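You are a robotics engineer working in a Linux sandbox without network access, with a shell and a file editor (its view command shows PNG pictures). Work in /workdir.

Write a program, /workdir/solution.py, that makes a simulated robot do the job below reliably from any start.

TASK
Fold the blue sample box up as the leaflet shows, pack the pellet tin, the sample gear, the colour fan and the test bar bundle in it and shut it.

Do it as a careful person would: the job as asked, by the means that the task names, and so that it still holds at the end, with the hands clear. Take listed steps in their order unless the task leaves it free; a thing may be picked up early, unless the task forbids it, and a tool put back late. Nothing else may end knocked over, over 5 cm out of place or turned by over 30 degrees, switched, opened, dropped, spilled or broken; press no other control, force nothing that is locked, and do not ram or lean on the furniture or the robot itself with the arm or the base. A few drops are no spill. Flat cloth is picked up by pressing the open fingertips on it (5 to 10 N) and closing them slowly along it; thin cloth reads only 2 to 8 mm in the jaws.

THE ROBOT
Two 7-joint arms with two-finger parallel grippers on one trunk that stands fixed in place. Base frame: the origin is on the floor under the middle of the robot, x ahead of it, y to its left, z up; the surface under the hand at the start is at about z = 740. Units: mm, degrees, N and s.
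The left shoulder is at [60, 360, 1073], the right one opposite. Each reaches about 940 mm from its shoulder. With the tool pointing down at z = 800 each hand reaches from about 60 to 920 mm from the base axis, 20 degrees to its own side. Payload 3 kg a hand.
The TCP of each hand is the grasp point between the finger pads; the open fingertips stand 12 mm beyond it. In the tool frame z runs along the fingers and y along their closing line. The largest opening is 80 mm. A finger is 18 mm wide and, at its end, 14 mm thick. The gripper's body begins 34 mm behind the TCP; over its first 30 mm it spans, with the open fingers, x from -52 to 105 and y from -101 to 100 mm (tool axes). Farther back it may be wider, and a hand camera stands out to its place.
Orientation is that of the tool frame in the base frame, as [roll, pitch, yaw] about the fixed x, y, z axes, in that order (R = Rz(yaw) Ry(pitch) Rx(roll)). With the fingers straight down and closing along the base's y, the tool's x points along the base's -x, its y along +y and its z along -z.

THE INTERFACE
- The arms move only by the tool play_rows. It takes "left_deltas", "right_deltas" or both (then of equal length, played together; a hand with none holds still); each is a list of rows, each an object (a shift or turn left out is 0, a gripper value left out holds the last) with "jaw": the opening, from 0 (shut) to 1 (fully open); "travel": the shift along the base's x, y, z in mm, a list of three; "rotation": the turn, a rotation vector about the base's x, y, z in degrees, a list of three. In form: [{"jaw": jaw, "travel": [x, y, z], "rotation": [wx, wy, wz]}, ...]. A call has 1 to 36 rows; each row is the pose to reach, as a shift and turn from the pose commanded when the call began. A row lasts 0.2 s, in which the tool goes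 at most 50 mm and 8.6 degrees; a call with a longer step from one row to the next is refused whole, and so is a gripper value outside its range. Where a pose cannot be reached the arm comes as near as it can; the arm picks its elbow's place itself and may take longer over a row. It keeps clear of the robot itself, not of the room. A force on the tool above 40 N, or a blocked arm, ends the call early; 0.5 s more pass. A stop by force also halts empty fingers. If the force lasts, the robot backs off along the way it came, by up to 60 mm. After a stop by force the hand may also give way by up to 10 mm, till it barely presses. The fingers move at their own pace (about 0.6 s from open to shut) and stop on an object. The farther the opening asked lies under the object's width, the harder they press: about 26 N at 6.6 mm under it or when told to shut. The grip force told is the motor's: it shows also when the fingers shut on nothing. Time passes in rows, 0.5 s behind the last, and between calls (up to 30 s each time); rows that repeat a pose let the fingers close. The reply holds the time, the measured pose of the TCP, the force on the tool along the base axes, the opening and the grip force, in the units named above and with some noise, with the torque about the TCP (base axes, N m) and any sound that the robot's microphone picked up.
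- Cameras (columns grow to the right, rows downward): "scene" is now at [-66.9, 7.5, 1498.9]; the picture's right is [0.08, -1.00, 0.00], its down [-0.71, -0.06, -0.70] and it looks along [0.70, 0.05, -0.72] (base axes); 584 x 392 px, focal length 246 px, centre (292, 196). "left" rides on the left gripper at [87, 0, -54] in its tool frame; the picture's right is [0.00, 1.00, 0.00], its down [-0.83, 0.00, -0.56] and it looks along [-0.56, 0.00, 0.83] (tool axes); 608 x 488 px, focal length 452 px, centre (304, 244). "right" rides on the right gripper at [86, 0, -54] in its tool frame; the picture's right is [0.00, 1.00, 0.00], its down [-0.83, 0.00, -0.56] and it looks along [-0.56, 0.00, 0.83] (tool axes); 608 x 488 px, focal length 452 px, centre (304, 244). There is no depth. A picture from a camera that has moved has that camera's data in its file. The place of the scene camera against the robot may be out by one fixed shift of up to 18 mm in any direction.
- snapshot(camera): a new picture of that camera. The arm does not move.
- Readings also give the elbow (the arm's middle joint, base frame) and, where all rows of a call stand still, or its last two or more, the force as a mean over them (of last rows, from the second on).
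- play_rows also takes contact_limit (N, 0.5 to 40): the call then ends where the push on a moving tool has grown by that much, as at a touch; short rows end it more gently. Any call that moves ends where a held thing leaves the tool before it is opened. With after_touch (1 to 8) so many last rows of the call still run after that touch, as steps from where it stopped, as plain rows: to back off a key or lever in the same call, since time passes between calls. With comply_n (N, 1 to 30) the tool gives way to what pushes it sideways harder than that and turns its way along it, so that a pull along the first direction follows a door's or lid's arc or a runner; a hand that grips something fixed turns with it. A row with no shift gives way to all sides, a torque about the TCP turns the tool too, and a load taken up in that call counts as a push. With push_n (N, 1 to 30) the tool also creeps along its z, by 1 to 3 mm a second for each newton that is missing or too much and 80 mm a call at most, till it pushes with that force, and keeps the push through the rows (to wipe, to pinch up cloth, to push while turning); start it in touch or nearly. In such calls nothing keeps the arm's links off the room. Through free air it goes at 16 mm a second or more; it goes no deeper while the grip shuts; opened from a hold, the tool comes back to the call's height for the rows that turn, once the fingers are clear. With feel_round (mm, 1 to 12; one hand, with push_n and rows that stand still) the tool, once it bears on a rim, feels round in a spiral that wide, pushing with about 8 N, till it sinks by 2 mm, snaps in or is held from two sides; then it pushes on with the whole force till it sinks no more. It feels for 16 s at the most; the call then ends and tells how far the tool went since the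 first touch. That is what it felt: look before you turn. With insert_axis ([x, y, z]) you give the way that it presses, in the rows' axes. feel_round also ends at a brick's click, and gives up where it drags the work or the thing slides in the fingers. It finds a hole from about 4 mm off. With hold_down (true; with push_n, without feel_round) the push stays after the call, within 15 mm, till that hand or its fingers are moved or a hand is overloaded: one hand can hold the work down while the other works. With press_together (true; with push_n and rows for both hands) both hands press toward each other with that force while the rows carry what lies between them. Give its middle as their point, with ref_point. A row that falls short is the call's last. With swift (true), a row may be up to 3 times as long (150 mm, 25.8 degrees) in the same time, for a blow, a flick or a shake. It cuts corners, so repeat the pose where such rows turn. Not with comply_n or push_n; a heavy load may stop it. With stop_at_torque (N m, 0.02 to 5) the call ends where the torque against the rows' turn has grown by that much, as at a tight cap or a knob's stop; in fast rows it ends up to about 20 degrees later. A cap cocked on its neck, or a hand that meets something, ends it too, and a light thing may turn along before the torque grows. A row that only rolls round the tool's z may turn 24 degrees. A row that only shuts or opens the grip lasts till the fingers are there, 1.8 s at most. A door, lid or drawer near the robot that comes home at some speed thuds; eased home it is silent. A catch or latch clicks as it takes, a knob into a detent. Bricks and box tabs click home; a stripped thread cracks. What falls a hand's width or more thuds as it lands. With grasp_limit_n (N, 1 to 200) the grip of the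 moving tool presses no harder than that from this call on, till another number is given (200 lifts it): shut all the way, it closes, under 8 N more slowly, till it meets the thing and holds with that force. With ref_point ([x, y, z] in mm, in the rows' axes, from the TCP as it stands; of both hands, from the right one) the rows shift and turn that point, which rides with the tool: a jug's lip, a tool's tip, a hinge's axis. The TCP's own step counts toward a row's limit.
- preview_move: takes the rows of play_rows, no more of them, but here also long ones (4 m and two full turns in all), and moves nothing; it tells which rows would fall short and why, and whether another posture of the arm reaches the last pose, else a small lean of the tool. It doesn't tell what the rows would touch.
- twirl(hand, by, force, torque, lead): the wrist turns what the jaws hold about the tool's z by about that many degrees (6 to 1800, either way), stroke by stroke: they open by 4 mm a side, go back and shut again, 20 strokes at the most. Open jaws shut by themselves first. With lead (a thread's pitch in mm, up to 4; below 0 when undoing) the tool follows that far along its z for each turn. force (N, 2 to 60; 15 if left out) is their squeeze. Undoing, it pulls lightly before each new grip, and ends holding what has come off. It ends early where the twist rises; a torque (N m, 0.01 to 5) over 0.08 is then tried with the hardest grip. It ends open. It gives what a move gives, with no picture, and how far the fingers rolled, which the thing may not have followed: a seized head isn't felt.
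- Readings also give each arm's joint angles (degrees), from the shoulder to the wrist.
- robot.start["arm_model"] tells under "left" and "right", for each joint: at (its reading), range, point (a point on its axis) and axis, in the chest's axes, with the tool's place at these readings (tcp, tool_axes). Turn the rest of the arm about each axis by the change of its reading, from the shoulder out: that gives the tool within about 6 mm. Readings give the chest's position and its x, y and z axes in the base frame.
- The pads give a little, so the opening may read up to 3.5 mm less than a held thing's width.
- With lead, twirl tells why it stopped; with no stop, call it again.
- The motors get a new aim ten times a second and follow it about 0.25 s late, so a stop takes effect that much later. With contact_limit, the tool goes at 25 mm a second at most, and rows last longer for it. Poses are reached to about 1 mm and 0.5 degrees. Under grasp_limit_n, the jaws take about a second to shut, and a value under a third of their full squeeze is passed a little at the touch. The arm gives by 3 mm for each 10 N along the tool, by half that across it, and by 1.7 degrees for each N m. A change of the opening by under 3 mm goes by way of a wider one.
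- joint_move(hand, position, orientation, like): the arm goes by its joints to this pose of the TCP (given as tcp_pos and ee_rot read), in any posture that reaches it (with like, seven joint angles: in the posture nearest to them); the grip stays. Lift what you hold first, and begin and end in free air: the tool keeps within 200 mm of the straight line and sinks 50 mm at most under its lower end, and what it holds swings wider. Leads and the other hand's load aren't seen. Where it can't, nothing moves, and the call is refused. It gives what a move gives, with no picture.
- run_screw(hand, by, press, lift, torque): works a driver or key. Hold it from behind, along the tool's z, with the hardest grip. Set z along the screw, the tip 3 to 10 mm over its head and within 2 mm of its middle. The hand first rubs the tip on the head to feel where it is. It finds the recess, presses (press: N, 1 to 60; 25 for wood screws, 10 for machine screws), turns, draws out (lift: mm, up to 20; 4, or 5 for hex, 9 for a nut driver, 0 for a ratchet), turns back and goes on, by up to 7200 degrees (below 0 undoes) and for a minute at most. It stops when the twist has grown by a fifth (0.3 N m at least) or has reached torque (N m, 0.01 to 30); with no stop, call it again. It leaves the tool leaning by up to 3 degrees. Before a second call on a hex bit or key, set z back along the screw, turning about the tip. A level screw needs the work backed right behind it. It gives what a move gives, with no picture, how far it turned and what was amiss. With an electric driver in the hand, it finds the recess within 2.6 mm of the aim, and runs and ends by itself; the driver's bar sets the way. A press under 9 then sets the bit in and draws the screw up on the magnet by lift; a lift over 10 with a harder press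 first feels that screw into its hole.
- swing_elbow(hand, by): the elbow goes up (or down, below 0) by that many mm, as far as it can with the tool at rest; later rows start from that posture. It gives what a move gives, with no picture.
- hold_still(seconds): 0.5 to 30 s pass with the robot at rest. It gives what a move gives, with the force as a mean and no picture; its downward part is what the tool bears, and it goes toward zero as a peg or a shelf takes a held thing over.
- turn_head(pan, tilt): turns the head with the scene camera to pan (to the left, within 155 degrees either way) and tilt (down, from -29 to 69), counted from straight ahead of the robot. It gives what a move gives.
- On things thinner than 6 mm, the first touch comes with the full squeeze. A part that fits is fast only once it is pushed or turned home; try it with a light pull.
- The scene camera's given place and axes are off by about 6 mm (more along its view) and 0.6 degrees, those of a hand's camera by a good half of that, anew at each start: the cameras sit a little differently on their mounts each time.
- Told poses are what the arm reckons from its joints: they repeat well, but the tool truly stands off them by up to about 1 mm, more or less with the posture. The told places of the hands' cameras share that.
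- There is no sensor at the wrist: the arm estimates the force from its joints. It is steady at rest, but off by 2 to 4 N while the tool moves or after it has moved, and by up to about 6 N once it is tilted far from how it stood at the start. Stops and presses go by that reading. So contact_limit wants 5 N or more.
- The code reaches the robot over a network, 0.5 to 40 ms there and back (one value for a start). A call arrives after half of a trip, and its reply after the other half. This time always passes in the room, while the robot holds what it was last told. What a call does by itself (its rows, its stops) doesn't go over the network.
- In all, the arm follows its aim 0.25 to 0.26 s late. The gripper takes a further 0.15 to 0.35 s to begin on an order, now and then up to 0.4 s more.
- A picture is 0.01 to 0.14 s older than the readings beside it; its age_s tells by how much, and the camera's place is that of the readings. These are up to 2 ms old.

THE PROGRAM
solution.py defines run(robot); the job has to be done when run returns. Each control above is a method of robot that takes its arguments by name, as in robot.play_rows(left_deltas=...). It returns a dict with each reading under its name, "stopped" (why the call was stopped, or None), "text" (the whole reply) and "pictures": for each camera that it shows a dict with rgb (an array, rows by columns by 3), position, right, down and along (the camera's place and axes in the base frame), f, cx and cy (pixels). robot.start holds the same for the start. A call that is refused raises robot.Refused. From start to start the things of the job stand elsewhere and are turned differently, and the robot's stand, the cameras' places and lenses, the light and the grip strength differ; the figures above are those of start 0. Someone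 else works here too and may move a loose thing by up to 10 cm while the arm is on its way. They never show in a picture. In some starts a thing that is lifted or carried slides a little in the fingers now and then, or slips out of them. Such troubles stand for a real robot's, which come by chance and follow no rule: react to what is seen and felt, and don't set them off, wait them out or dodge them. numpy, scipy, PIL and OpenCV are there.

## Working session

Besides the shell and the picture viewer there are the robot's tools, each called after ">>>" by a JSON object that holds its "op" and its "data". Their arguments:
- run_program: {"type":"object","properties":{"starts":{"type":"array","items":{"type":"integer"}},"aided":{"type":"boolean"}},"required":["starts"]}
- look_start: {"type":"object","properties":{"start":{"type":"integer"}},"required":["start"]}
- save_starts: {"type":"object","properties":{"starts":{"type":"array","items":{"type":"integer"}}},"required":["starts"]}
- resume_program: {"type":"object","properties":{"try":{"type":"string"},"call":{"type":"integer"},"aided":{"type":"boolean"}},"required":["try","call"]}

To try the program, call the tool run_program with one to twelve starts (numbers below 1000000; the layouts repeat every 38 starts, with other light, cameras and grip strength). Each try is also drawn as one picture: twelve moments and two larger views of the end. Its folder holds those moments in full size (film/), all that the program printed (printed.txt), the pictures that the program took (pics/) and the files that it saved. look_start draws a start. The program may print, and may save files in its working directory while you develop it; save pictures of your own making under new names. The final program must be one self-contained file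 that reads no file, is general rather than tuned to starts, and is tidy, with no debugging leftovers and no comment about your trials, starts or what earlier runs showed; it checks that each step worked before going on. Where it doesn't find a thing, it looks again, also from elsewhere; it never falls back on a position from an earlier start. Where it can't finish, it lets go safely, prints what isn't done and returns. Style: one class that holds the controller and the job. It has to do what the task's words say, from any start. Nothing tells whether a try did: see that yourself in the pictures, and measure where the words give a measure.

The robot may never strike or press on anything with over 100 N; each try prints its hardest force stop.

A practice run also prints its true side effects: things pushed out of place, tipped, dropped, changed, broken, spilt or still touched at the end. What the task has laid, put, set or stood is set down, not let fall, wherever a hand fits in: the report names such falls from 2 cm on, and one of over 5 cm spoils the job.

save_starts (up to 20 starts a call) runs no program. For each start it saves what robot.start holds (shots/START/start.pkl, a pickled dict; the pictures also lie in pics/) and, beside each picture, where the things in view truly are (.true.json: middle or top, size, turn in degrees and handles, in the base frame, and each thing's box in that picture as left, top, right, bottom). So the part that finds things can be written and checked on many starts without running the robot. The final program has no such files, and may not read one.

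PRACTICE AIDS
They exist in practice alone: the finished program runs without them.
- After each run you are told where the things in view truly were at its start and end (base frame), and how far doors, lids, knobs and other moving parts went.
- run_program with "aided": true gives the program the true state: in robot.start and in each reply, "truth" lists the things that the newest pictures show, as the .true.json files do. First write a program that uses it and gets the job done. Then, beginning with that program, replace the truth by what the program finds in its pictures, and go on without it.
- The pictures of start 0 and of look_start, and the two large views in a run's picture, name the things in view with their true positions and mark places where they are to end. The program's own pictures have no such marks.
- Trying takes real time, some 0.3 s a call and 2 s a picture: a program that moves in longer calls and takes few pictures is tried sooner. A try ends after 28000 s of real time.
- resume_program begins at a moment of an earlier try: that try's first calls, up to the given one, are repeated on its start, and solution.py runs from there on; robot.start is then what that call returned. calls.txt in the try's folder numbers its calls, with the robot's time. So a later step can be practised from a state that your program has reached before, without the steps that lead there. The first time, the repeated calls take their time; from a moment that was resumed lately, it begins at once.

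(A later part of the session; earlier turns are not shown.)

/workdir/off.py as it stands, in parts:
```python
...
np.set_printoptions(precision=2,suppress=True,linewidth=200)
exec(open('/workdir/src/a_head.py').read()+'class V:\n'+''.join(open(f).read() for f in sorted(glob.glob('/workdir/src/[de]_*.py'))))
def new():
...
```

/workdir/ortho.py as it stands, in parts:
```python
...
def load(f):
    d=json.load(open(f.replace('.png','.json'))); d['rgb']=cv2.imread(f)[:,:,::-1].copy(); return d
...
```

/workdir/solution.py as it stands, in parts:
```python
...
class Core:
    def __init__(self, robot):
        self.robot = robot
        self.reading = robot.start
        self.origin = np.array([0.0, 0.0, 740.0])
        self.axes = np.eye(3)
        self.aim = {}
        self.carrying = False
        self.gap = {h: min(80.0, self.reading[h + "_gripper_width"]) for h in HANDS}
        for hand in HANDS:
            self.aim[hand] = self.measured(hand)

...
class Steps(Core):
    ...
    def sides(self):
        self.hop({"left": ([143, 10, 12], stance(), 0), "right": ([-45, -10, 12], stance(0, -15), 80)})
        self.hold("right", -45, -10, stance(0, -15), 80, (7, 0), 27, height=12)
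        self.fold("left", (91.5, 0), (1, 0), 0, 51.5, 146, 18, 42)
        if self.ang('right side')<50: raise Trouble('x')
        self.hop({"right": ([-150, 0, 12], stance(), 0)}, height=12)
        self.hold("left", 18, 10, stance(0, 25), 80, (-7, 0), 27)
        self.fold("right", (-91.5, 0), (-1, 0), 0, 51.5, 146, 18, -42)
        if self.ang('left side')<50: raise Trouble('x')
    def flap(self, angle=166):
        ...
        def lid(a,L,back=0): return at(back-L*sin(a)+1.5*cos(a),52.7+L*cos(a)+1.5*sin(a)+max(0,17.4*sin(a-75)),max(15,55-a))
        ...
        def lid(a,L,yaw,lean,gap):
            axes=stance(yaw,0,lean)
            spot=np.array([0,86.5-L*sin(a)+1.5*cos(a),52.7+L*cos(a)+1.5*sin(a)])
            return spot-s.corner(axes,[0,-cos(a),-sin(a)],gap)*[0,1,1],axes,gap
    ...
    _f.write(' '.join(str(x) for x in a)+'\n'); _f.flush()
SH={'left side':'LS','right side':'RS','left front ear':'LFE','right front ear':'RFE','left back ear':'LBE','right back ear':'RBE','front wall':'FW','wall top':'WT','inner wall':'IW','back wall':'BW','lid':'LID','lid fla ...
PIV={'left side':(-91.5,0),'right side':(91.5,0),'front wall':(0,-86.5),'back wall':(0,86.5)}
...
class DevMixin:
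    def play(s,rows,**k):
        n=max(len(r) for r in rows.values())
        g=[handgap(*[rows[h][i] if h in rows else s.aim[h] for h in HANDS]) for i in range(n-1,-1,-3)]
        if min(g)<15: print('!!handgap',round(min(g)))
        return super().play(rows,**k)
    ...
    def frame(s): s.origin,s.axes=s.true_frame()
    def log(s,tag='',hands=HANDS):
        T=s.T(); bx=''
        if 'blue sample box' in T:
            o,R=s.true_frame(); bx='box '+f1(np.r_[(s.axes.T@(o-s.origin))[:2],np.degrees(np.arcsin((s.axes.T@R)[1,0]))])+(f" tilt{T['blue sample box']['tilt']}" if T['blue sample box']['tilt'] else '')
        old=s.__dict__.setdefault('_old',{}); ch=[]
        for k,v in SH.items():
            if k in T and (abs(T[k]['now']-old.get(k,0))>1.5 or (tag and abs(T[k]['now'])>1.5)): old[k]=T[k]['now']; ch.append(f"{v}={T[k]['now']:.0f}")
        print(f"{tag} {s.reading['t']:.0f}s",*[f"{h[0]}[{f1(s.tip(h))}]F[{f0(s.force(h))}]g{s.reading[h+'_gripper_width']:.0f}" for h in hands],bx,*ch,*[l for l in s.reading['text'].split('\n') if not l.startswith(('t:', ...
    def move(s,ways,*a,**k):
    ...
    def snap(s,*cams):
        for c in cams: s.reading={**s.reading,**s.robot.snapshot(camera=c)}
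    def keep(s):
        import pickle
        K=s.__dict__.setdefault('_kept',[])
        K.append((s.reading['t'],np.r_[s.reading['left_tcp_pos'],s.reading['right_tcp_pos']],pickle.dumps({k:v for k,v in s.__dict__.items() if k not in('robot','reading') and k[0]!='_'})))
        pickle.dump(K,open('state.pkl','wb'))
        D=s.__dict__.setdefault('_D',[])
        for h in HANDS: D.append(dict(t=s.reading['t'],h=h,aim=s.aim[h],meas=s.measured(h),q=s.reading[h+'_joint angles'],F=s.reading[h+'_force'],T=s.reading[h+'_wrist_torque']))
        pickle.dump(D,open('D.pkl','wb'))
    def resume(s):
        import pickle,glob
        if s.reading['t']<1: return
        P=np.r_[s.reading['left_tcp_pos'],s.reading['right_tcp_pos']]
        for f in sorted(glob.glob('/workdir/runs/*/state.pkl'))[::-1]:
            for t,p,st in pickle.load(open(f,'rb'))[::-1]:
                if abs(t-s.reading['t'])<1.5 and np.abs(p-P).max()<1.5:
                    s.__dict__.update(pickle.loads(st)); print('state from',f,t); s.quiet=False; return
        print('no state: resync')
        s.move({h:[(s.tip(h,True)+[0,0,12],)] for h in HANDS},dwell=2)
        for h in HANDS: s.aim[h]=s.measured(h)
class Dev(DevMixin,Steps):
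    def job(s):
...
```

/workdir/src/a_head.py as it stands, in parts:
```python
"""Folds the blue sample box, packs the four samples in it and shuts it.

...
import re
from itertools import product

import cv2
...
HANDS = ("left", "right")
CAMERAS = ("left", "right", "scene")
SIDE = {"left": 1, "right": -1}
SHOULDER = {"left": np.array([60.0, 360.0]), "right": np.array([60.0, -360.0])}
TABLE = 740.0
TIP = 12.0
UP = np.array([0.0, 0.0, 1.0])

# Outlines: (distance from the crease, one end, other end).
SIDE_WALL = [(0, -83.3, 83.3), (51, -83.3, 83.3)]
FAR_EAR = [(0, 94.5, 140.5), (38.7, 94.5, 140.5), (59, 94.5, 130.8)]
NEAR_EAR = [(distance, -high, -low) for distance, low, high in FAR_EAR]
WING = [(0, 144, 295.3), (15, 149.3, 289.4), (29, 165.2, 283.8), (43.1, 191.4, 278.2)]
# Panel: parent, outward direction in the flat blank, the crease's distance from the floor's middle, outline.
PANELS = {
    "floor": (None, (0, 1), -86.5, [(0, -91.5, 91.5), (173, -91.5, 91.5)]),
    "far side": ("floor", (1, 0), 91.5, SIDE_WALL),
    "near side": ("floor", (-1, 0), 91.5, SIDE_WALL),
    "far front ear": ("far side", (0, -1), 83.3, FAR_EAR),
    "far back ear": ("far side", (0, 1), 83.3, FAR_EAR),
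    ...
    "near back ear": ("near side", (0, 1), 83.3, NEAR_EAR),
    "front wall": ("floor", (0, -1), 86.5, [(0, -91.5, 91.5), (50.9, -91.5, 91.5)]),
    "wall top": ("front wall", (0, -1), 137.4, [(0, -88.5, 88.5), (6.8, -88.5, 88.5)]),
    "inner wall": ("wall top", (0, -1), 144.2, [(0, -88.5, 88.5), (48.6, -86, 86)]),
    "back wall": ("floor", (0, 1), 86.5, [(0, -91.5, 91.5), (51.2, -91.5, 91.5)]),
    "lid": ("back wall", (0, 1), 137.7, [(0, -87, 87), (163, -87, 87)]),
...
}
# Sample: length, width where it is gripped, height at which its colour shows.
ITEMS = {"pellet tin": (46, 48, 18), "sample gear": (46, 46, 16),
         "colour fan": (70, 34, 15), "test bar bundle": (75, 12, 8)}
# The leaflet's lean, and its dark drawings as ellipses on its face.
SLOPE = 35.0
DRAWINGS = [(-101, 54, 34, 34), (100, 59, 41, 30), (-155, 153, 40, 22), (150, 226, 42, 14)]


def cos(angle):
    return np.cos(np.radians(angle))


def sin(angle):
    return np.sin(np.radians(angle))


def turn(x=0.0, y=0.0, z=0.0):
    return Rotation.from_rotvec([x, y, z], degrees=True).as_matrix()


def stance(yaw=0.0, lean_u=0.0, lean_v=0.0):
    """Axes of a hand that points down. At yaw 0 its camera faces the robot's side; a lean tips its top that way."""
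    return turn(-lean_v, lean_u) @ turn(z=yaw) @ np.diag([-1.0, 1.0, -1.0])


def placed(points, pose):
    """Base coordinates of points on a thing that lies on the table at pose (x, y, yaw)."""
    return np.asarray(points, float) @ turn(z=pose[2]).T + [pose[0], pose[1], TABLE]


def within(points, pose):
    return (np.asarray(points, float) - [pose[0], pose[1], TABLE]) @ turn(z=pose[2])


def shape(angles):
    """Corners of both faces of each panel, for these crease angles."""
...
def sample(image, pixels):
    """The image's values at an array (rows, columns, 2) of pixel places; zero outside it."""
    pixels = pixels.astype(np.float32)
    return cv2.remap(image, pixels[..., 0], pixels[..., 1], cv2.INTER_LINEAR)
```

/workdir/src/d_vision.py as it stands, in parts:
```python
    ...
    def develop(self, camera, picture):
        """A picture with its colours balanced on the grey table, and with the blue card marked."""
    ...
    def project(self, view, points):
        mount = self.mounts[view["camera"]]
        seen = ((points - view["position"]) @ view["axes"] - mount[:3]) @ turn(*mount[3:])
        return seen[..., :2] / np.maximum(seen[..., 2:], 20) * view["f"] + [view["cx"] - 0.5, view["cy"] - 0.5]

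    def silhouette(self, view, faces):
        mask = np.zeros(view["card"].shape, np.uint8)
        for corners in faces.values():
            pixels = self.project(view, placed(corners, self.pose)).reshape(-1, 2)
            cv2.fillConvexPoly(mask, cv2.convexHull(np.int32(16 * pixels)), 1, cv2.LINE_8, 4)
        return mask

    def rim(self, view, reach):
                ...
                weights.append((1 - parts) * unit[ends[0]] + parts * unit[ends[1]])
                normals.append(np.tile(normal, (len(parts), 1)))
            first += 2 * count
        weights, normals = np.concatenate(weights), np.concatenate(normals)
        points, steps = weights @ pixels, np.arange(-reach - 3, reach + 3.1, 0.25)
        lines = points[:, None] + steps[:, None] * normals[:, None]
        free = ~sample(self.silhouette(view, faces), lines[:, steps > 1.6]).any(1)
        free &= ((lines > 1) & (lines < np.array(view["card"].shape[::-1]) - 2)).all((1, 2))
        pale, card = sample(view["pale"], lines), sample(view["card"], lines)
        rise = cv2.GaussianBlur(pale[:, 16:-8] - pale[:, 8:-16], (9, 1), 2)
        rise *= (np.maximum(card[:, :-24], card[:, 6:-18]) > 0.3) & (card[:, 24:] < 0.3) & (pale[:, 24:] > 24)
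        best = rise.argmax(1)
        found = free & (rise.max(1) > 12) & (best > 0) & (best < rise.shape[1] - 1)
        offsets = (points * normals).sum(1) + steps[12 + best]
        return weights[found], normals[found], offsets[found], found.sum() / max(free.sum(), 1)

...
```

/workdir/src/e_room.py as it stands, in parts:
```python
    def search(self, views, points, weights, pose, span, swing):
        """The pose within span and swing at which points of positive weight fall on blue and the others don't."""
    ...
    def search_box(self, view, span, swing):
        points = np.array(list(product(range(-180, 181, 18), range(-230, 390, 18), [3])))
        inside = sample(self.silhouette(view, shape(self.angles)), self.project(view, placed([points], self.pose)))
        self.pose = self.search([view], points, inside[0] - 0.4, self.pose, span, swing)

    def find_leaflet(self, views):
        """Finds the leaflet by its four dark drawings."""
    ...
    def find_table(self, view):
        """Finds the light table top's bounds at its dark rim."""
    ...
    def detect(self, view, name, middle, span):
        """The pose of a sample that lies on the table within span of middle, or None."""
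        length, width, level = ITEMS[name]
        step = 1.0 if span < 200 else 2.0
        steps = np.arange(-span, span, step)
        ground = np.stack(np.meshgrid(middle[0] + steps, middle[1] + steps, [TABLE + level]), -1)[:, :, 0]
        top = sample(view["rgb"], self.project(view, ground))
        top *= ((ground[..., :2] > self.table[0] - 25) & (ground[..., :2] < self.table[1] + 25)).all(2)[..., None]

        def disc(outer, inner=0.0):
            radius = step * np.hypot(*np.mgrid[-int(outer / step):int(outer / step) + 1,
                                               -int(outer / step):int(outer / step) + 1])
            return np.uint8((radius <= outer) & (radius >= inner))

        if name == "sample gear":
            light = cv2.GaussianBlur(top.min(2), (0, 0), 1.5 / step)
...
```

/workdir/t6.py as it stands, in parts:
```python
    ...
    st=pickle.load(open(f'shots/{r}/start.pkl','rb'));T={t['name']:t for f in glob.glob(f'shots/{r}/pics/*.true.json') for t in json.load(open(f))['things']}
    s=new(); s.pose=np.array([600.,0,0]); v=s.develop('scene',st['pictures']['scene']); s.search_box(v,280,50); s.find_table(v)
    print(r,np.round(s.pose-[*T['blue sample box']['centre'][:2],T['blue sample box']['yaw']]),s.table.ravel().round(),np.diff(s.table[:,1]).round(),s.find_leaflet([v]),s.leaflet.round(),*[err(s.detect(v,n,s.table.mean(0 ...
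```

```bash
cd /workdir/src && python - <<'EOF'
p='a_head.py';s=open(p).read()
s=s.replace('''UP = np.array([0.0, 0.0, 1.0])
''','''UP = np.array([0.0, 0.0, 1.0])
REACH = 770.0
# Where each hand looks at the box from, and a posture there that leaves the arms room beside each other.
HOME = {"left": (0, 290, 230), "right": (0, -150, 230)}
POSTURE = {"left": [-6, -7, 14, 140, 2, 46, -82], "right": [-4, 5, 28, 127, -3, 48, -66]}
# The hand behind its fingers as boxes: bounds along the tool's x, its y, and back from the fingertips.
BODY = [(-20, 20, -102, 102, 45, 76), (-32, 32, -102, 102, 76, 112), (-50, 50, -50, 50, 112, 300),
        (-52, -20, -18, 18, 50, 100), (68, 105, -22, 22, 48, 95), (20, 90, -15, 15, 80, 115)]
''')
s=s.replace('''def placed(''','''def foremost(axes, direction, gap=0.0):
    """The offset from the middle between the fingertips to their part that lies foremost along direction."""
    along = np.array(direction, float) @ axes[:, :2]
    return axes[:, :2] @ (np.sign(along) * (np.abs(along) > 0.2) * [8.7, 14 + gap / 2])


def placed(''')
open(p,'w').write(s)
p='d_vision.py';s=open(p).read()
s=s.replace('''        pale, card = sample(''','''        if view["camera"] in HANDS:
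            free &= (points[:, 1] < 0.74 * len(view["card"])) | (np.abs(points[:, 0] - view["cx"]) < 0.27 * view["f"])
        pale, card = sample(''')
s=s.replace("found.sum() / max(free.sum(), 1)","(found.sum() + 5) / (free.sum() + 8)")
s+='''    def scan(self, views, creases, choices):
        """Of these choices for the creases' angles, takes the one that covers the blue in the pictures best."""
        def cover(choice):
            faces = shape({**self.angles, **dict(zip(creases, np.atleast_1d(choice)))})
            return sum((view["card"][self.silhouette(view, faces) > 0] - 0.5).sum() for view in views)

        now = [self.angles[name] for name in creases]
        best = max(choices, key=lambda choice: cover(choice) - np.abs(np.subtract(choice, now)).max())
        self.angles.update(zip(creases, np.atleast_1d(best)))

'''
open(p,'w').write(s)
p='e_room.py';s=open(p).read()
s=s.replace('''        top = sample(view["rgb"], self.project(view, ground))
''','''        leaflet = cv2.convexHull(np.int32(self.project(view, placed(LEAFLET, self.leaflet))))
        top = sample(cv2.fillConvexPoly(view["rgb"].copy(), leaflet, 0), self.project(view, ground))
''')
open(p,'w').write(s)
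p='a_head.py';s=open(p).read()
s=s.replace('''(150, 226, 42, 14)]
''','''(150, 226, 42, 14)]
LEAFLET = np.array([(8 + 0.7 * z, y, z) for z in range(0, 266, 22) for y in range(-210, 211, 15)]
                   + [(x, y, z) for z in range(0, 266, 22) for y in (-210, 210) for x in range(200, int(0.7 * z), -20)])
''').replace("# The leaflet's lean, and its dark drawings as ellipses on its face.","# The leaflet's lean, its dark drawings as ellipses on its face, and points on its face and stand.")
open(p,'w').write(s)
EOF
cat > b_motion.py <<'EOF'
class BoxPacker:
    """The controller and the job. A step that doesn't go as planned raises RuntimeError."""

    def __init__(self, robot):
        self.robot, self.reading = robot, robot.start
        self.aim = {hand: self.measured(hand) for hand in HANDS}
        self.gap = dict.fromkeys(HANDS, 80.0)
        self.carrier = None
        self.white = {camera: np.ones(3) for camera in CAMERAS}
        self.mounts = {camera: np.zeros(6) for camera in CAMERAS}
        self.pose = np.array([600.0, 0.0, 0.0])
        self.angles = dict.fromkeys(PANELS, 0.0)
        self.table = self.leaflet = self.workplace = None
        self.items = {}

    # Moving

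    def measured(self, hand):
        axes = Rotation.from_euler("xyz", self.reading[hand + "_ee_rot"], degrees=True).as_matrix()
        return np.array(self.reading[hand + "_tcp_pos"], float), axes

    def tip(self, hand, aimed=False):
        place, axes = self.aim[hand] if aimed else self.measured(hand)
        return within(place + TIP * axes[:, 2], self.pose)

    def play(self, rows, **options):
        """Plays rows of (TCP, axes, gap), given in the base frame."""
        while any(rows.values()):
            deltas = {hand + "_deltas": [
                {"travel": (place - self.aim[hand][0]).tolist(), "jaw": float(np.clip(gap / 80, 0, 1)),
                 "rotation": Rotation.from_matrix(axes @ self.aim[hand][1].T).as_rotvec(degrees=True).tolist()}
                for place, axes, gap in rows[hand][:36]] for hand in rows}
            self.reading = self.robot.play_rows(**deltas, **options)
            stop = self.reading["stopped"] or ("out of reach" if "out of reach" in self.reading["text"] else "")
            done = int(re.search(r"row (\d+)|$", stop).group(1) or 1) if stop else 36
            for hand in rows:
                *self.aim[hand], self.gap[hand] = rows[hand][:done][-1]
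            if stop:
                self.aim = {hand: self.measured(hand) for hand in HANDS}
                if self.carrier or "left the tool" not in stop:
                    raise RuntimeError(stop)
            rows = {hand: rows[hand][done - bool(stop):] for hand in rows}

    def move(self, ways, speed=200.0, dwell=0, **options):
        """Moves each hand through its waypoints (tip, stance, gap); what a waypoint leaves out stays as it is."""
        rows = {hand: [(*self.aim[hand], self.gap[hand])] for hand in ways}
        for waypoints in zip(*ways.values()):
            legs, count = {}, 1
            for hand, waypoint in zip(ways, waypoints):
                place, axes, gap = rows[hand][-1]
                tip, new_axes, new_gap = (*waypoint, None, None)[:3]
                new_axes = axes if new_axes is None else turn(z=self.pose[2]) @ new_axes
                shift = placed(tip, self.pose) - TIP * new_axes[:, 2] - place
                swing = Rotation.from_matrix(new_axes @ axes.T).as_rotvec(degrees=True)
                legs[hand] = shift, swing, 0 if new_gap is None else new_gap - gap
                count = max(count, np.ceil(np.linalg.norm(shift) * 5 / speed), np.ceil(np.linalg.norm(swing) / 7.5))
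            for hand, (shift, swing, opening) in legs.items():
                place, axes, gap = rows[hand][-1]
                rows[hand] += [(place + part * shift, turn(*part * swing) @ axes, gap + part * opening)
                               for part in np.arange(1, count + 1) / count]
        self.play({hand: way[1:] + way[-1:] * dwell for hand, way in rows.items()}, **options)

    def go(self, hand, *waypoints, **options):
        self.move({hand: waypoints}, **options)

    def wait(self, seconds):
        self.reading = self.robot.hold_still(seconds=seconds)

    def ease(self, hands):
        """Slowly takes the load off those of the hands that press on something."""
        self.move({hand: [(self.tip(hand),)] for hand in hands
                   if np.linalg.norm(self.tip(hand) - self.tip(hand, True)) > 3}, speed=25)

    def hop(self, targets, height=80.0):
        """Takes hands to their targets by way of this height. Each turns where it is farther from the other."""
        self.ease(targets)
        ways = {}
        for hand, (tip, axes, gap) in targets.items():
            here, there = np.maximum([self.tip(hand, True), tip], [-np.inf, -np.inf, height])
            if len(targets) == 1:
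                ways[hand] = [(here,), (there, axes, gap), (tip,)]
            elif here[2] >= there[2]:
                ways[hand] = [(here,), ([there[0], *here[1:]], axes, gap), (there,), (tip,)]
            else:
                ways[hand] = [(here,), ([here[0], *there[1:]],), (there, axes, gap), (tip,)]
        self.move(ways, dwell=1)
        self.aim.update({hand: self.measured(hand) for hand in targets})

    def home(self):
        """Takes both hands to where they overlook the box."""
        top = max(corners[..., 2].max() for corners in shape(self.angles).values())
        self.hop({hand: (HOME[hand], stance(-90 * SIDE[hand]), 80) for hand in HANDS}, np.clip(top + 30, 110, 225))
        for hand in HANDS:
            if abs(self.reading[hand + "_joint angles"][2] - POSTURE[hand][2]) > 14:
                with suppress(self.robot.Refused):
                    self.reading = self.robot.joint_move(hand=hand, position=self.reading[hand + "_tcp_pos"],
                                                         orientation=self.reading[hand + "_ee_rot"], like=POSTURE[hand])
                    self.aim[hand] = self.measured(hand)

    def stand_by(self, *hands):
        """Raises hands to their own sides, out of the head camera's view of the table."""
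        self.ease(hands)
        self.move({hand: [(np.maximum(self.tip(hand, True), [-np.inf, -np.inf, 240]),),
                          (within([390, 360 * SIDE[hand], TABLE + 478], self.pose), stance(-self.pose[2]), 80)]
                   for hand in hands}, dwell=1)

    def give(self, hand, force):
        """How far beyond a contact the yielding arm has to aim to press with this force."""
        outward = np.r_[self.aim[hand][0][:2] - SHOULDER[hand], 0] @ turn(z=self.pose[2])
        soft = 0.6 * outward / np.linalg.norm(outward) + 0.8 * UP
        return 0.28 * np.array(force, float) + 0.3 * soft * (soft @ force)

    def hold(self, hand, spot, axes, gap, force, other=None):
        """Presses the card down at spot with one hand, while the other, if given, goes to its waypoint."""
        spot = np.array(spot, float) + UP * (np.abs(axes[2, :2]) @ [8.7, 14 + gap / 2])
        self.hop({each: (spot + 5 * UP, axes, gap) if each == hand else other
                  for each in (HANDS if other else [hand])}, max(85, spot[2] + 30))
        self.go(hand, (spot - UP,), (spot + self.give(hand, 0.6 * force[2] * UP),), speed=15, dwell=2)
        sunk = spot[2] - self.tip(hand)[2]
        if abs(sunk) > 2.5:
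            raise RuntimeError("the card isn't where the holding hand came down")
        self.go(hand, (spot - sunk * UP + self.give(hand, force),), speed=15)

    def feel_table(self, hand, level):
        """Touches what lies under the fingertips, known to be this high; gives their reading for the table top."""
        self.go(hand, ([*self.tip(hand, True)[:2], level - 2.5],), speed=12, dwell=1)
        return self.tip(hand)[2] - level

    def feel_edge(self, hand, waypoint, inward):
        """Moves a finger against a card edge that it should meet at the waypoint; gives how much farther in it is."""
        for depth in (2.5, 5, 7.5, 10):
            self.go(hand, (waypoint[0] + depth * inward, *waypoint[1:]), speed=12)
            if (self.tip(hand, True) - self.tip(hand)) @ inward > 1.7:
                return (self.tip(hand) - waypoint[0]) @ inward
        raise RuntimeError("the finger didn't meet the card's edge")

EOF
cat > f_look.py <<'EOF'
    # Looking

    def shoot(self, *cameras):
        return [self.develop(camera, self.robot.snapshot(camera=camera)["pictures"][camera]) for camera in cameras]

    def note_items(self, views, everywhere=False):
        """Updates the places of the samples that these pictures show; gives their names."""
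        seen = set()
        for name, view in product(ITEMS, views):
            if name in self.items and self.packed(name):
                continue
            if name not in seen and (everywhere or name in self.items):
                found = self.detect(view, name, *((self.table.mean(0), 700) if everywhere else (self.items[name], 150)))
                if found is not None:
                    self.items[name] = found
                    seen.add(name)
        return seen

    def survey(self):
        """Finds the table, the leaflet, the blank and the samples, and calibrates the cameras on the blank."""
        for pan, tilt in ((5, 48), (20, 45), (-15, 45)):
            self.stand_by(*HANDS)
            self.reading = self.robot.turn_head(pan=pan, tilt=tilt)
            views = self.shoot(*CAMERAS)
            self.mounts = {camera: np.zeros(6) for camera in CAMERAS}
            self.pose = np.array([600 * cos(pan), 600 * sin(pan), 0])
            self.search_box(views[-1], 280, 50)
            if self.fit(views, calibrate=True) < 0.5:
                continue
            self.home()
            if self.fit(views + self.shoot(*HANDS), calibrate=True, reaches=(24, 12, 6, 3, 3)) < 0.5:
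                continue
            self.find_table(views[-1])
            if self.find_leaflet(views):
                break
        else:
            raise RuntimeError("the blank and the leaflet weren't found")
        foot = placed(LEAFLET, self.leaflet)[:, 0].min()
        self.workplace = np.array([max(min(555, foot - 250), self.table[0, 0] + 115), 10, 3])
        for name in set(ITEMS) - self.note_items(views, everywhere=True):
            self.seek(name)

    def seek(self, name):
        """Looks for a sample over the whole table, from one place after another."""
        self.items.pop(name, None)
        self.stand_by(*HANDS)
        for x, y, z in ((390, 360, 478), (330, 220, 380), (330, 520, 380), (620, 480, 380), (620, 220, 380)):
            self.move({hand: [(within([x, y * SIDE[hand], TABLE + z], self.pose),)] for hand in HANDS}, dwell=1)
            if name in self.note_items(self.shoot(*CAMERAS), everywhere=True):
                return self.stand_by(*HANDS)
        raise RuntimeError(f"the {name} wasn't found")

    def look(self, *changed):
        """Measures the box's pose and creases from above, searching widely for the creases just worked on."""
        self.home()
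        for again in (False, True):
            views = self.shoot(*CAMERAS)
            if again:
                self.search_box(views[-1], 150, 35)
            self.fit(views, reaches=(24, 12, 6))
            for name in changed:
                if name == "front wall":
                    loose = product(range(0, 91, 10), range(0, 91, 30), range(0, 91, 15))
                    self.scan(views, ROLLED, [LOCKED, *loose])
                elif name == "lid":
                    self.scan(views, ("back wall", "lid"), product(range(0, 91, 10), range(0, 96, 6)))
                else:
                    self.scan(views, (name,), range(0, 112, 3))
            creases = [name for name, angle in self.angles.items() if angle > 3 or name in changed]
            if self.fit(views, creases, reaches=(10, 5, 3)) > 0.5:
                self.note_items(views)
                return views
        raise RuntimeError("the box doesn't look as expected")

EOF
cat > g_items.py <<'EOF'
    # Handling the samples

    def spot(self, name):
        return within([*self.items[name][:2], TABLE], self.pose)

    def packed(self, name):
        return self.angles["front wall"] > 80 and (np.abs(self.spot(name)[:2]) < [82, 76]).all()

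    def obstacles(self, but):
        """Points on the box, the leaflet and the other samples."""
        points = [within(placed(LEAFLET, self.leaflet), self.pose)]
        for corners in shape(self.angles).values():
            for low, high in zip(corners[0, :-1], corners[0, 1:]):
                points.append(np.linspace(low, high, 2 + int(np.linalg.norm(high - low) / 12)))
            points.append(np.linspace(corners[0, 0], corners[0, -1], 14))
        for name in self.items.keys() - {but}:
            length, width, _ = ITEMS[name]
            outline = [(length * cos(a) / 1.8, max(width, 20) * sin(a) / 1.8, 19) for a in range(0, 360, 20)]
            points.append(within(placed(outline, self.items[name]), self.pose))
        return np.concatenate(points)

    @staticmethod
    def clearance(points, tip, axes, gap, load=None):
        """The distance of a hand, and of the sample in it, from the nearest of the points."""
        boxes = BODY + [(-9, 9, -gap / 2 - 15, gap / 2 + 15, 0, 22), (-12, 12, -gap / 2 - 24, gap / 2 + 24, 22, 45)]
        if load:
            boxes.append((-ITEMS[load][0] / 2, ITEMS[load][0] / 2, -gap / 2, gap / 2, -4, 15))
        boxes, local = np.array(boxes), ((points - tip) @ axes * [1, 1, -1])[:, None]
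        return np.linalg.norm(np.maximum(boxes[:, ::2] - local, local - boxes[:, 1::2]).clip(0), axis=2).min()

    def overreach(self, hand, tip, axes):
        return max(0.0, np.linalg.norm(placed(tip - 220 * axes[:, 2], self.pose)[:2] - SHOULDER[hand]) - REACH)

    def wrist_yaw(self, hand, yaw):
        """This yaw or the opposite one, whichever suits the hand's wrist."""
        low = -90 - 45 * SIDE[hand] - self.pose[2]
        return low + np.clip((yaw - low) % 180, 2, 178)

    def choose_grasp(self, name, hands):
        """The hand, tip, stance and gap that take the sample with most room and least lean."""
        length, width, _ = ITEMS[name]
        points, gap = self.obstacles(name), width + 22
        yaws = [self.items[name][2] - self.pose[2]] if length > 1.5 * width else range(0, 180, 15)
        grasps = []
        for hand, yaw, lean in product(hands, yaws, (0, 8, 16, 24)):
            toward = within([*SHOULDER[hand], TABLE], self.pose) - self.spot(name)
            yaw = self.wrist_yaw(hand, yaw)
            axes = stance(yaw, *lean * toward[:2] / np.linalg.norm(toward))
            tip = self.spot(name) + UP * (13 if self.packed(name) else 3.5 + np.abs(axes[2, :2]) @ [8.7, 14 + gap / 2])
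            room = min(self.clearance(points, tip + rise * UP, axes, gap) for rise in (0, 40, 80))
            cost = (lean / 2 + tip[2] / 2 + self.overreach(hand, tip, axes) + np.linalg.norm(toward) / 30
                    + abs(yaw + 30 * SIDE[hand]) / 60 - 12 * np.sqrt(min(room, 20)))
            grasps.append((cost, hand, tip, axes, gap))
        return min(grasps, key=lambda grasp: grasp[0])[1:]

    def pick(self, name):
        """Looks at the sample from close by until it lies where expected, then grips it."""
        hand, tip, axes, gap = self.choose_grasp(name, HANDS)
        self.stand_by(*(other for other in HANDS if other != hand))
        self.hop({hand: (tip + 190 * UP, axes, 80)}, 290)
        for attempt in range(5):
            found = self.detect(self.shoot(hand)[0], name, self.items[name], 150)
            if found is None:
                self.seek(name)
                raise RuntimeError(f"the {name} wasn't where it had been seen")
            self.items[name], before = found, (tip, axes)
            _, tip, axes, gap = self.choose_grasp(name, [hand])
            if attempt and np.linalg.norm(tip - before[0]) < 6 and np.abs(axes - before[1]).max() < 0.3:
                break
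            self.hop({hand: (tip + 65 * UP, axes, 80)}, 190)
        self.go(hand, (tip + 45 * UP, axes, gap), (tip + 22 * UP,), speed=100)
        self.go(hand, (tip,), contact_limit=10)
        self.go(hand, (tip, axes, 0), dwell=2)
        if not -7 < self.reading[hand + "_gripper_width"] - ITEMS[name][1] < 9:
            self.let_go(hand)
            raise RuntimeError(f"the fingers missed the {name}")
        return hand, axes

    def let_go(self, hand):
        self.carrier = None
        tip = self.tip(hand, True)
        self.go(hand, (tip, None, min(80, self.reading[hand + "_gripper_width"] + 14)), dwell=2)
        self.go(hand, (tip + 20 * UP,), (tip + 80 * UP,), speed=100)

    def carry(self, hand, name, axes, goal, goal_axes):
        """Takes the gripped sample to the goal by the lowest free way and sets it down there."""
        points, start, width = self.obstacles(name), self.tip(hand, True), ITEMS[name][1]
        swing = Rotation.from_matrix(goal_axes @ axes.T).as_rotvec(degrees=True)
        routes = [[start, (start + goal) / 2, goal]]
        routes += [[start, (u, max(start[1], 340), 0), (u, v, 0), (u - 60, v - 70, 0), goal]
                   for u, v in product((175, 208, 225), (130, 170))]
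        ways = []
        for route in routes:
            way = []
            for leg, (here, there) in enumerate(zip(route, route[1:])):
                for part in np.linspace(0, 1, 2 + int(np.linalg.norm(np.subtract(there, here)) / 18)):
                    tip = (here + part * np.subtract(there, here)) * [1, 1, 0]
                    turned = turn(*swing * (1 if leg else part)) @ axes
                    height = next((z for z in (22, 32, 48, 66, 85, 110, 140, 170, 200, 240)
                                   if self.clearance(points, tip + z * UP, turned, width, name) > 8), 290)
                    way.append((tip + height * UP, turned))
            ways.append(way)
        way = min(ways, key=lambda w: sum(tip[2] ** 2 + 2000 * self.overreach(hand, tip, a) for tip, a in w))
        heights = [tip[2] for tip, _ in way]
        way = [([*tip[:2], max(heights[max(0, i - 1):i + 2])], turned) for i, (tip, turned) in enumerate(way)]
        self.carrier = hand
        self.go(hand, *way, (goal + 8 * UP,), speed=110)
        if self.reading[hand + "_gripper_width"] < 0.6 * width:
            raise RuntimeError(f"the {name} slipped out of the fingers")
        with suppress(RuntimeError):
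            self.go(hand, (goal,), contact_limit=10)
        self.let_go(hand)
        self.items[name] = np.r_[placed(goal, self.pose)[:2], np.degrees(np.arctan2(*self.aim[hand][1][1::-1, 0]))]
        found = self.detect(self.shoot(hand)[0], name, self.items[name], 100)
        if found is None:
            self.seek(name)
        else:
            self.items[name] = found

    def hindrance(self, places):
        """How far samples at these places reach into the room needed to move the blank and to fold it."""
        def depth(pose, low, high):
            spots = within(np.c_[places, np.zeros(len(places))], pose)[:, :2]
            beyond = np.maximum(low - spots, spots - high)
            return 42 - np.linalg.norm(beyond.clip(0), axis=1) - beyond.max(1).clip(None, 0)

        poses = [self.pose] if self.staged() else np.linspace(self.pose, self.workplace, 6)
        return np.max([depth(pose, (-165, -225), (165, 370)) for pose in poses]
                      + [depth(poses[-1], (-30, -280), (70, 455))], axis=0)

    def park(self, name, hand, axes):
        """Sets the gripped sample down on a free part of the table, out of the way and in easy reach."""
        places = np.array(list(product(*(np.arange(low + 55, high - 55, 12) for low, high in self.table.T))))
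        others = np.array([pose[:2] for other, pose in self.items.items() if other != name])
        leaflet = placed(LEAFLET[LEAFLET[:, 2] == 0], self.leaflet)[:, :2]
        faults = [self.hindrance(places) + 25, np.linalg.norm(places - SHOULDER[hand], axis=1) - REACH + 30,
                  110 - np.linalg.norm(places[:, None] - others, axis=2).min(1),
                  130 - np.linalg.norm(places[:, None] - leaflet, axis=2).min(1),
                  (90 - np.minimum(places - self.table[0], self.table[1] - places).min(1)) / 4]
        place = places[np.argmin(12 * np.clip(faults, 0, None).sum(0) + np.hypot(*(places - self.items[name][:2]).T))]
        self.carry(hand, name, axes, within([*place, TABLE + self.tip(hand, True)[2] + 0.5], self.pose), axes)

    def in_the_way(self):
        return [name for name, pose in self.items.items()
                if not self.packed(name) and self.hindrance(pose[None, :2])[0] > 0]

    def make_room(self):
        for name in self.in_the_way():
            self.park(name, *self.pick(name))

    def pack(self, name):
        hand, axes = self.pick(name)
        if -axes[2, 2] < cos(4):
            self.park(name, hand, axes)
            hand, axes = self.pick(name)
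        length, width, _ = ITEMS[name]
        yaw = 0 if length > 1.5 * width else -90 * SIDE[hand]
        self.carry(hand, name, axes, np.array([*BERTHS[name], 13.0]), stance(yaw))

EOF
cat > h_fold.py <<'EOF'
    # Folding

    def staged(self):
        return (np.abs(self.pose - self.workplace) < [12, 20, 3]).all() or max(self.angles.values()) > 15

    def stage(self):
        """Pushes the blank to the workplace, with a fingertip of each hand in a corner of its outline."""
        front, back = within(placed([(0, -160, 0), (0, 310, 0)], self.workplace), self.pose)[:, 0]
        slide = 0.6 * abs(within(placed((0, 0, 0), self.workplace), self.pose)[1])
        sides = {"right": 1 if front + 0.45 * back < slide / 2 else -1}
        sides["left"] = 1 if back + 0.45 * front + sides["right"] * slide < 0 else -1
        corners = {"left": np.array([97.5 * sides["left"], 311, 0]), "right": np.array([99 * sides["right"], -158, 0])}
        self.hop({hand: (corners[hand] * [0.5, 0.85, 0] + 7 * UP, stance(), 0) for hand in HANDS})
        for hand in HANDS:
            corners[hand][2] = self.feel_table(hand, 3) + 1.2
        beside = {hand: corners[hand] + [4 * sides[hand], 4 * SIDE[hand], 0] for hand in HANDS}
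        self.move({hand: [(self.tip(hand) + 6 * UP,), (beside[hand] + 8 * UP,)] for hand in HANDS}, speed=80)
        self.move({hand: [(beside[hand],), (corners[hand],)] for hand in HANDS}, speed=15)
        self.move({hand: [(within(placed(corners[hand], pose), self.pose), stance(pose[2] - self.pose[2]))
                          for pose in np.linspace(self.pose, self.workplace, 6)] for hand in HANDS}, speed=45)

    def fold(self, hand, name, yaw, along, aside, angle, seconds, holder):
        """Prises a flat panel up by its edge, bends it over to this angle and keeps it there to set the crease."""
        _, out, crease, outline = PANELS[name]
        out, width = np.array([*out, 0.0]), outline[-1][0]
        hinge, table = crease * out + [0, along, 0], 0.0

        def at(inset, bent, lean, lift=0.0, push=0.0):
            axes, radius = stance(yaw, *lean * out[:2]), width - inset
            z = radius * sin(bent) + lift + np.interp(bent, [0, 90, 180], [table + 0.4, 1.5, 3])
            heave = min(bent / 4, 4) * (push > 0)
            force = UP * (heave * cos(bent) - push * sin(bent)) - out * (push * cos(bent) + heave * sin(bent))
            touch = hinge + out * (radius * cos(bent) + sin(bent)) + UP * z
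            return touch - foremost(axes, -out) + self.give(hand, force), axes, 0

        flat = self.angles[name] < 6
        self.hold(*holder, other=at(11 if flat else -6, 0, 0, 7))
        if flat:
            table = self.feel_table(hand, 3)
            self.go(hand, at(11, 0, 0, 6), at(-6, 0, -3, 5), speed=50)
            self.go(hand, at(-4, 0, -3, 0.6), speed=12)
            hinge -= out * self.feel_edge(hand, at(0, 0, -3, 0.6), -out)
            self.go(hand, at(1, 0, -3, 0, 16), speed=12)
            self.go(hand, *[at(1.5, bent, -3, 0, 16) for bent in (8, 16, 22, 30)], speed=30)
        clear = at(-5, 25 * flat, -3, 3)
        hinge[1] += aside
        self.go(hand, clear, at(-5, 0, 0, 3), speed=60)
        self.go(hand, at(-2, 0, 0, 2), at(1, 0, 0, 2, 12), at(2, 10, 6, 1, 11), at(4.5, 20, 12, 0, 6), speed=18)
        sweep = [bent for bent in (32, 45, 60, 75, 90, 105, 120, 132, 144, 156) if bent < angle - 3] + [angle]
        self.go(hand, *[at(np.interp(bent, [20, 45, 70], [6.5, 8.5, 9.5]), bent, min(25, 12 + bent / 7, 180 - bent))
                        for bent in sweep], speed=35)
        self.wait(seconds)
        rest = 0.55 * angle - 15
        self.go(hand, *[at(9, bent, 22) for bent in np.linspace(angle - 20, rest, 5)], at(9, rest, 22, 40), speed=80)
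        self.angles[name] = rest + 15

    def fold_far_side(self):
        self.fold("left", "far side", 0, 15, 27, 146, 18, ("right", (-52, -15, 3), stance(0, -15), 80, (7, 0, -27)))

    def fold_near_side(self):
        self.fold("right", "near side", 0, 0, -42, 146, 18, ("left", (18, 10, 3), stance(0, 25), 80, (-7, 0, -27)))

    def fold_far_wing(self):
        self.fold("left", "far wing", 0, 215, 35, 165, 9, ("right", (-50, 195, 3), stance(0, -15), 80, (7, 0, -27)))

    def fold_near_wing(self):
        self.fold("right", "near wing", 0, 240, -35, 164, 9, ("left", (12, 250, 3), stance(0, 25), 80, (-7, 0, -27)))

    def fold_flap(self):
        """Leaves the flap short of a right angle, so that it springs against the front wall and holds the lid."""
        self.fold("left", "flap", -90, 0, 0, 104, 8, ("right", (0, 188, 3), stance(90), 80, (0, 7, -25)))

    def fold_ears(self, end):
        """Bends the front (-1) or back (1) ears far inward, so that they come to rest square to the sides."""
        hand, axes = "left" if end > 0 else "right", stance(0, 0, 6 * end)

        def at(side, bent, lift=0.0):
            along, push = np.array([[-side * sin(bent), end * cos(bent), 0], [-side * cos(bent), -end * sin(bent), 0]])
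            touch = [side * 94, end * 83.3, 33 + lift] + 45 * along - 1.5 * push
            return touch - foremost(axes, push) * [1, 1, 0], axes, 0

        ears = {side: f"{'far' if side > 0 else 'near'} {'back' if end > 0 else 'front'} ear" for side in (end, -end)}
        sides = [side for side, name in ears.items() if self.angles[name] < ENOUGH[name]]
        holder = ("right", (0, -172, 3), stance(90, 0, -12)) if end > 0 else ("left", (0, 215, 3), stance())
        self.hold(*holder, 80, (0, 0, -16), other=at(sides[0], -25, 50))
        for side in sides:
            self.hop({hand: at(side, -25)})
            self.go(hand, *[at(side, bent) for bent in np.linspace(15, 157 + end, 9)], speed=70)
            self.wait(8)
            self.go(hand, *[at(side, bent) for bent in (120, 90, 60)], at(side, 60, 45), speed=120)
            self.angles[ears[side]] = 90

    def roll_front(self):
        """Raises the front wall, rolls the inner wall over the ears and pinches it until its tabs lock."""
        crease = -86.5

        def outer(v, z, lean=0.0, gap=0.0):
            axes = stance(0, 0, -lean)
            return np.array([50, crease + v, z]) - axes[:, 1] * (14 + gap / 2), axes, gap

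        def inner(v, z, lean, gap, tilt=0.0):
            axes = stance(0, tilt, -lean)
            return np.array([50, crease + v, z]) + axes[:, 1] * gap / 2, axes, gap

        flat = sum(self.angles[name] for name in ROLLED) < 50
        self.hold("left", (-20, 46, 3), stance(-15, 12, 26), 0, (0, -2, -20),
                  other=outer(-116, 7) if flat else outer(-105, 60, 36))
        if flat:
            table = self.feel_table("right", 0) + 0.6
            self.go("right", outer(-116, table + 0.4), speed=12, dwell=1)
            if sum(self.angles[name] for name in ROLLED) < 10:
                crease += self.feel_edge("right", outer(-108.5, table + 0.4), np.array([0, 1, 0]))
            self.go("right", outer(-104.5, table), speed=12)
            self.go("right", *[outer((bent / 25 - 104.5) * cos(bent), (104.5 - bent / 25) * sin(bent) + table, 0.6 * bent)
                               for bent in (4, 8, 15, 22, 30, 40, 50)], speed=50)
            self.go("right", *starmap(outer, [(-51, 86, 33), (-35, 88, 38), (-18, 86, 43), (4, 81, 46), (18, 78, 36)]),
                    speed=40, dwell=5)
            self.go("right", *starmap(outer, [(5, 98, 36), (-50, 110, 36), (-95, 85, 36)]), speed=120)
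        self.go("right", outer(-85, 45, 36), speed=120)
        self.go("right", *starmap(outer, [(-58, 49, 35, 0), (-38, 60, 35, 20), (-18, 65, 35, 44), (-2, 66, 33, 48),
                                          (10, 65, 32, 48), (26, 65, 34, 39)]), speed=30)
        self.go("right", *starmap(inner, [(-1.5, 38, 30, 42), (-1.5, 38, 20, 44), (-1.5, 37, 12, 42), (-2, 34, 3, 38)]),
                speed=12)
        for waypoint in [(-2, 22, 0, 36), (-2, 14, 0, 30), (-2, 15.5, 1, 24), (-2, 17, 2, 18), (-1.5, 19, 3, 9)]:
            self.go("right", inner(*waypoint, 3), speed=15, dwell=2)
        self.go("right", inner(-1, 5, 0, 9, 3), speed=12, dwell=1)
        self.go("right", inner(-8.6, 18, 0, 24, 5), speed=50, dwell=3)
        self.go("right", inner(-8.6, 80, 0, 24, 5))
        self.angles.update(zip(ROLLED + ("far side", "near side"), LOCKED + (89, 89)))

    def raise_back(self):
        """Swings the lid up by its flap to set the back wall's crease, and lets it back for the packing."""
        def at(raised, gap, pull=0.0, depth=22.0):
            axes = stance(0, 0, 22 - 0.77 * raised)
            flap = np.array([35, 86.5 + (214.2 + pull) * cos(raised), 1.5 + (214.2 + pull) * sin(raised)])
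            return flap - depth * axes[:, 2], axes, gap

        start = self.lid_elevation()
        self.hold("right", (-91.5, -15, 52), stance(0, -15), 80, (0, 0, -22), other=at(start, 44, 0, 60))
        self.go("left", at(start, 44), speed=60)
        self.go("left", at(start, 0), dwell=3)
        self.go("left", *[at(raised, 0, 2) for raised in np.linspace(start, 90, 13)[1:]], speed=80)
        self.go("left", at(94, 0, 1), speed=40)
        self.wait(10)
        self.go("left", *[at(raised, 0, 1) for raised in np.linspace(85, 40, 7)], speed=80)
        self.go("left", at(40, 40), dwell=3)
        self.go("left", at(40, 40, 0, 80))
        self.angles["back wall"] = 38

    # Shutting

    def lid_elevation(self):
        """The angle of the lid's front edge over the table, seen from the foot of the back wall."""
        _, v, z = shape(self.angles)["lid"][:, 1].mean(0)
        return np.degrees(np.arctan2(z - 1.5, v - 86.5))

    def tip_lid(self):
        """Pushes the open lid over the top from behind and opens the fingers across its crease."""
        def under(radius, raised, lean):
            axes = stance(-90, 0, lean)
            return [0, 86.5 + radius * cos(raised), 2 + radius * sin(raised)] - foremost(axes, [0, -1, 0]), axes, 0

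        def behind(shut, up, yaw, lean, gap=0.0):
            axes = stance(yaw, 0, lean)
            touch = [0, 86.5 - up * sin(shut) + 1.5 * cos(shut), 52.7 + up * cos(shut) + 1.5 * sin(shut)]
            return touch - foremost(axes, [0, -cos(shut), -sin(shut)], gap) * [0, 1, 1], axes, gap

        low = np.clip(self.lid_elevation() - 15, 18, 75)
        self.hold("right", (0, -85, 51), stance(90, 0, -35), 80, (0, 4, -18))
        self.go("left", under(310, max(low, 45), 30), under(290, low, 42))
        self.go("left", *[under(185, raised, 46) for raised in np.linspace(low, 88, 6)], behind(10, 115, -90, 50), speed=80)
        self.go("left", *[behind(20, 96, yaw, 52) for yaw in (-90, -60, -30, 0)], behind(20, 98, 0, 54, 80), speed=40)

    def shut(self):
        """Closes the lid with the left fingers astride its crease while the right ones guide the flap in."""
        def astride(shut, v=90.0, lift=0.0):
            axes = stance(0, 0, 90 - shut + np.degrees(np.arcsin((12.7 * sin(shut) + 1.5) / 80)))
            return np.array([0, v, 40 + lift]) - 40 * axes[:, 1], axes, 80

        def before(v, z):
            axes = stance(90, 0, -35)
            return [0, v, z] - foremost(axes, [0, 1, 0]), axes, 80

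        def on_flap(shut, bent, down=33.0):
            return before(88.5 - 163 * sin(shut) - down * sin(shut + bent) + 1.5 * cos(shut + bent),
                          52.7 + 163 * cos(shut) + down * cos(shut + bent) + 1.5 * sin(shut + bent))

        if self.angles["back wall"] + self.angles["lid"] < 115:
            self.tip_lid()
        else:
            self.go("left", astride(45, 190, 90), astride(45, 125, 20))
        self.go("left", astride(45, 92), speed=30)
        self.hop({"right": before(-150, 46)}, 70)
        self.go("left", *map(astride, (55, 64, 72)), speed=15)
        self.go("right", before(-84, 46), speed=25)
        self.go("right", before(-92, 46), before(-118, 50), before(-118, 85), on_flap(72, 40, 36), speed=40)
        self.go("right", *[on_flap(72, bent) for bent in (57, 72, 87, 100)], speed=15)
        self.move({"left": [astride(79)], "right": [on_flap(76, 98, 30)]}, speed=15)
        self.go("left", astride(84), speed=15)
        self.go("right", ([0, -125, 75],), speed=60)
        for shut in (88, 91, 94):
            self.go("left", astride(shut), speed=15)
        self.wait(15)
        self.go("left", astride(94, 93, 6), astride(94, 98, 20), astride(94, 104, 50), speed=20)
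        self.angles.update({"back wall": 88, "lid": 93, "flap": 86})
        self.wait(5)

EOF
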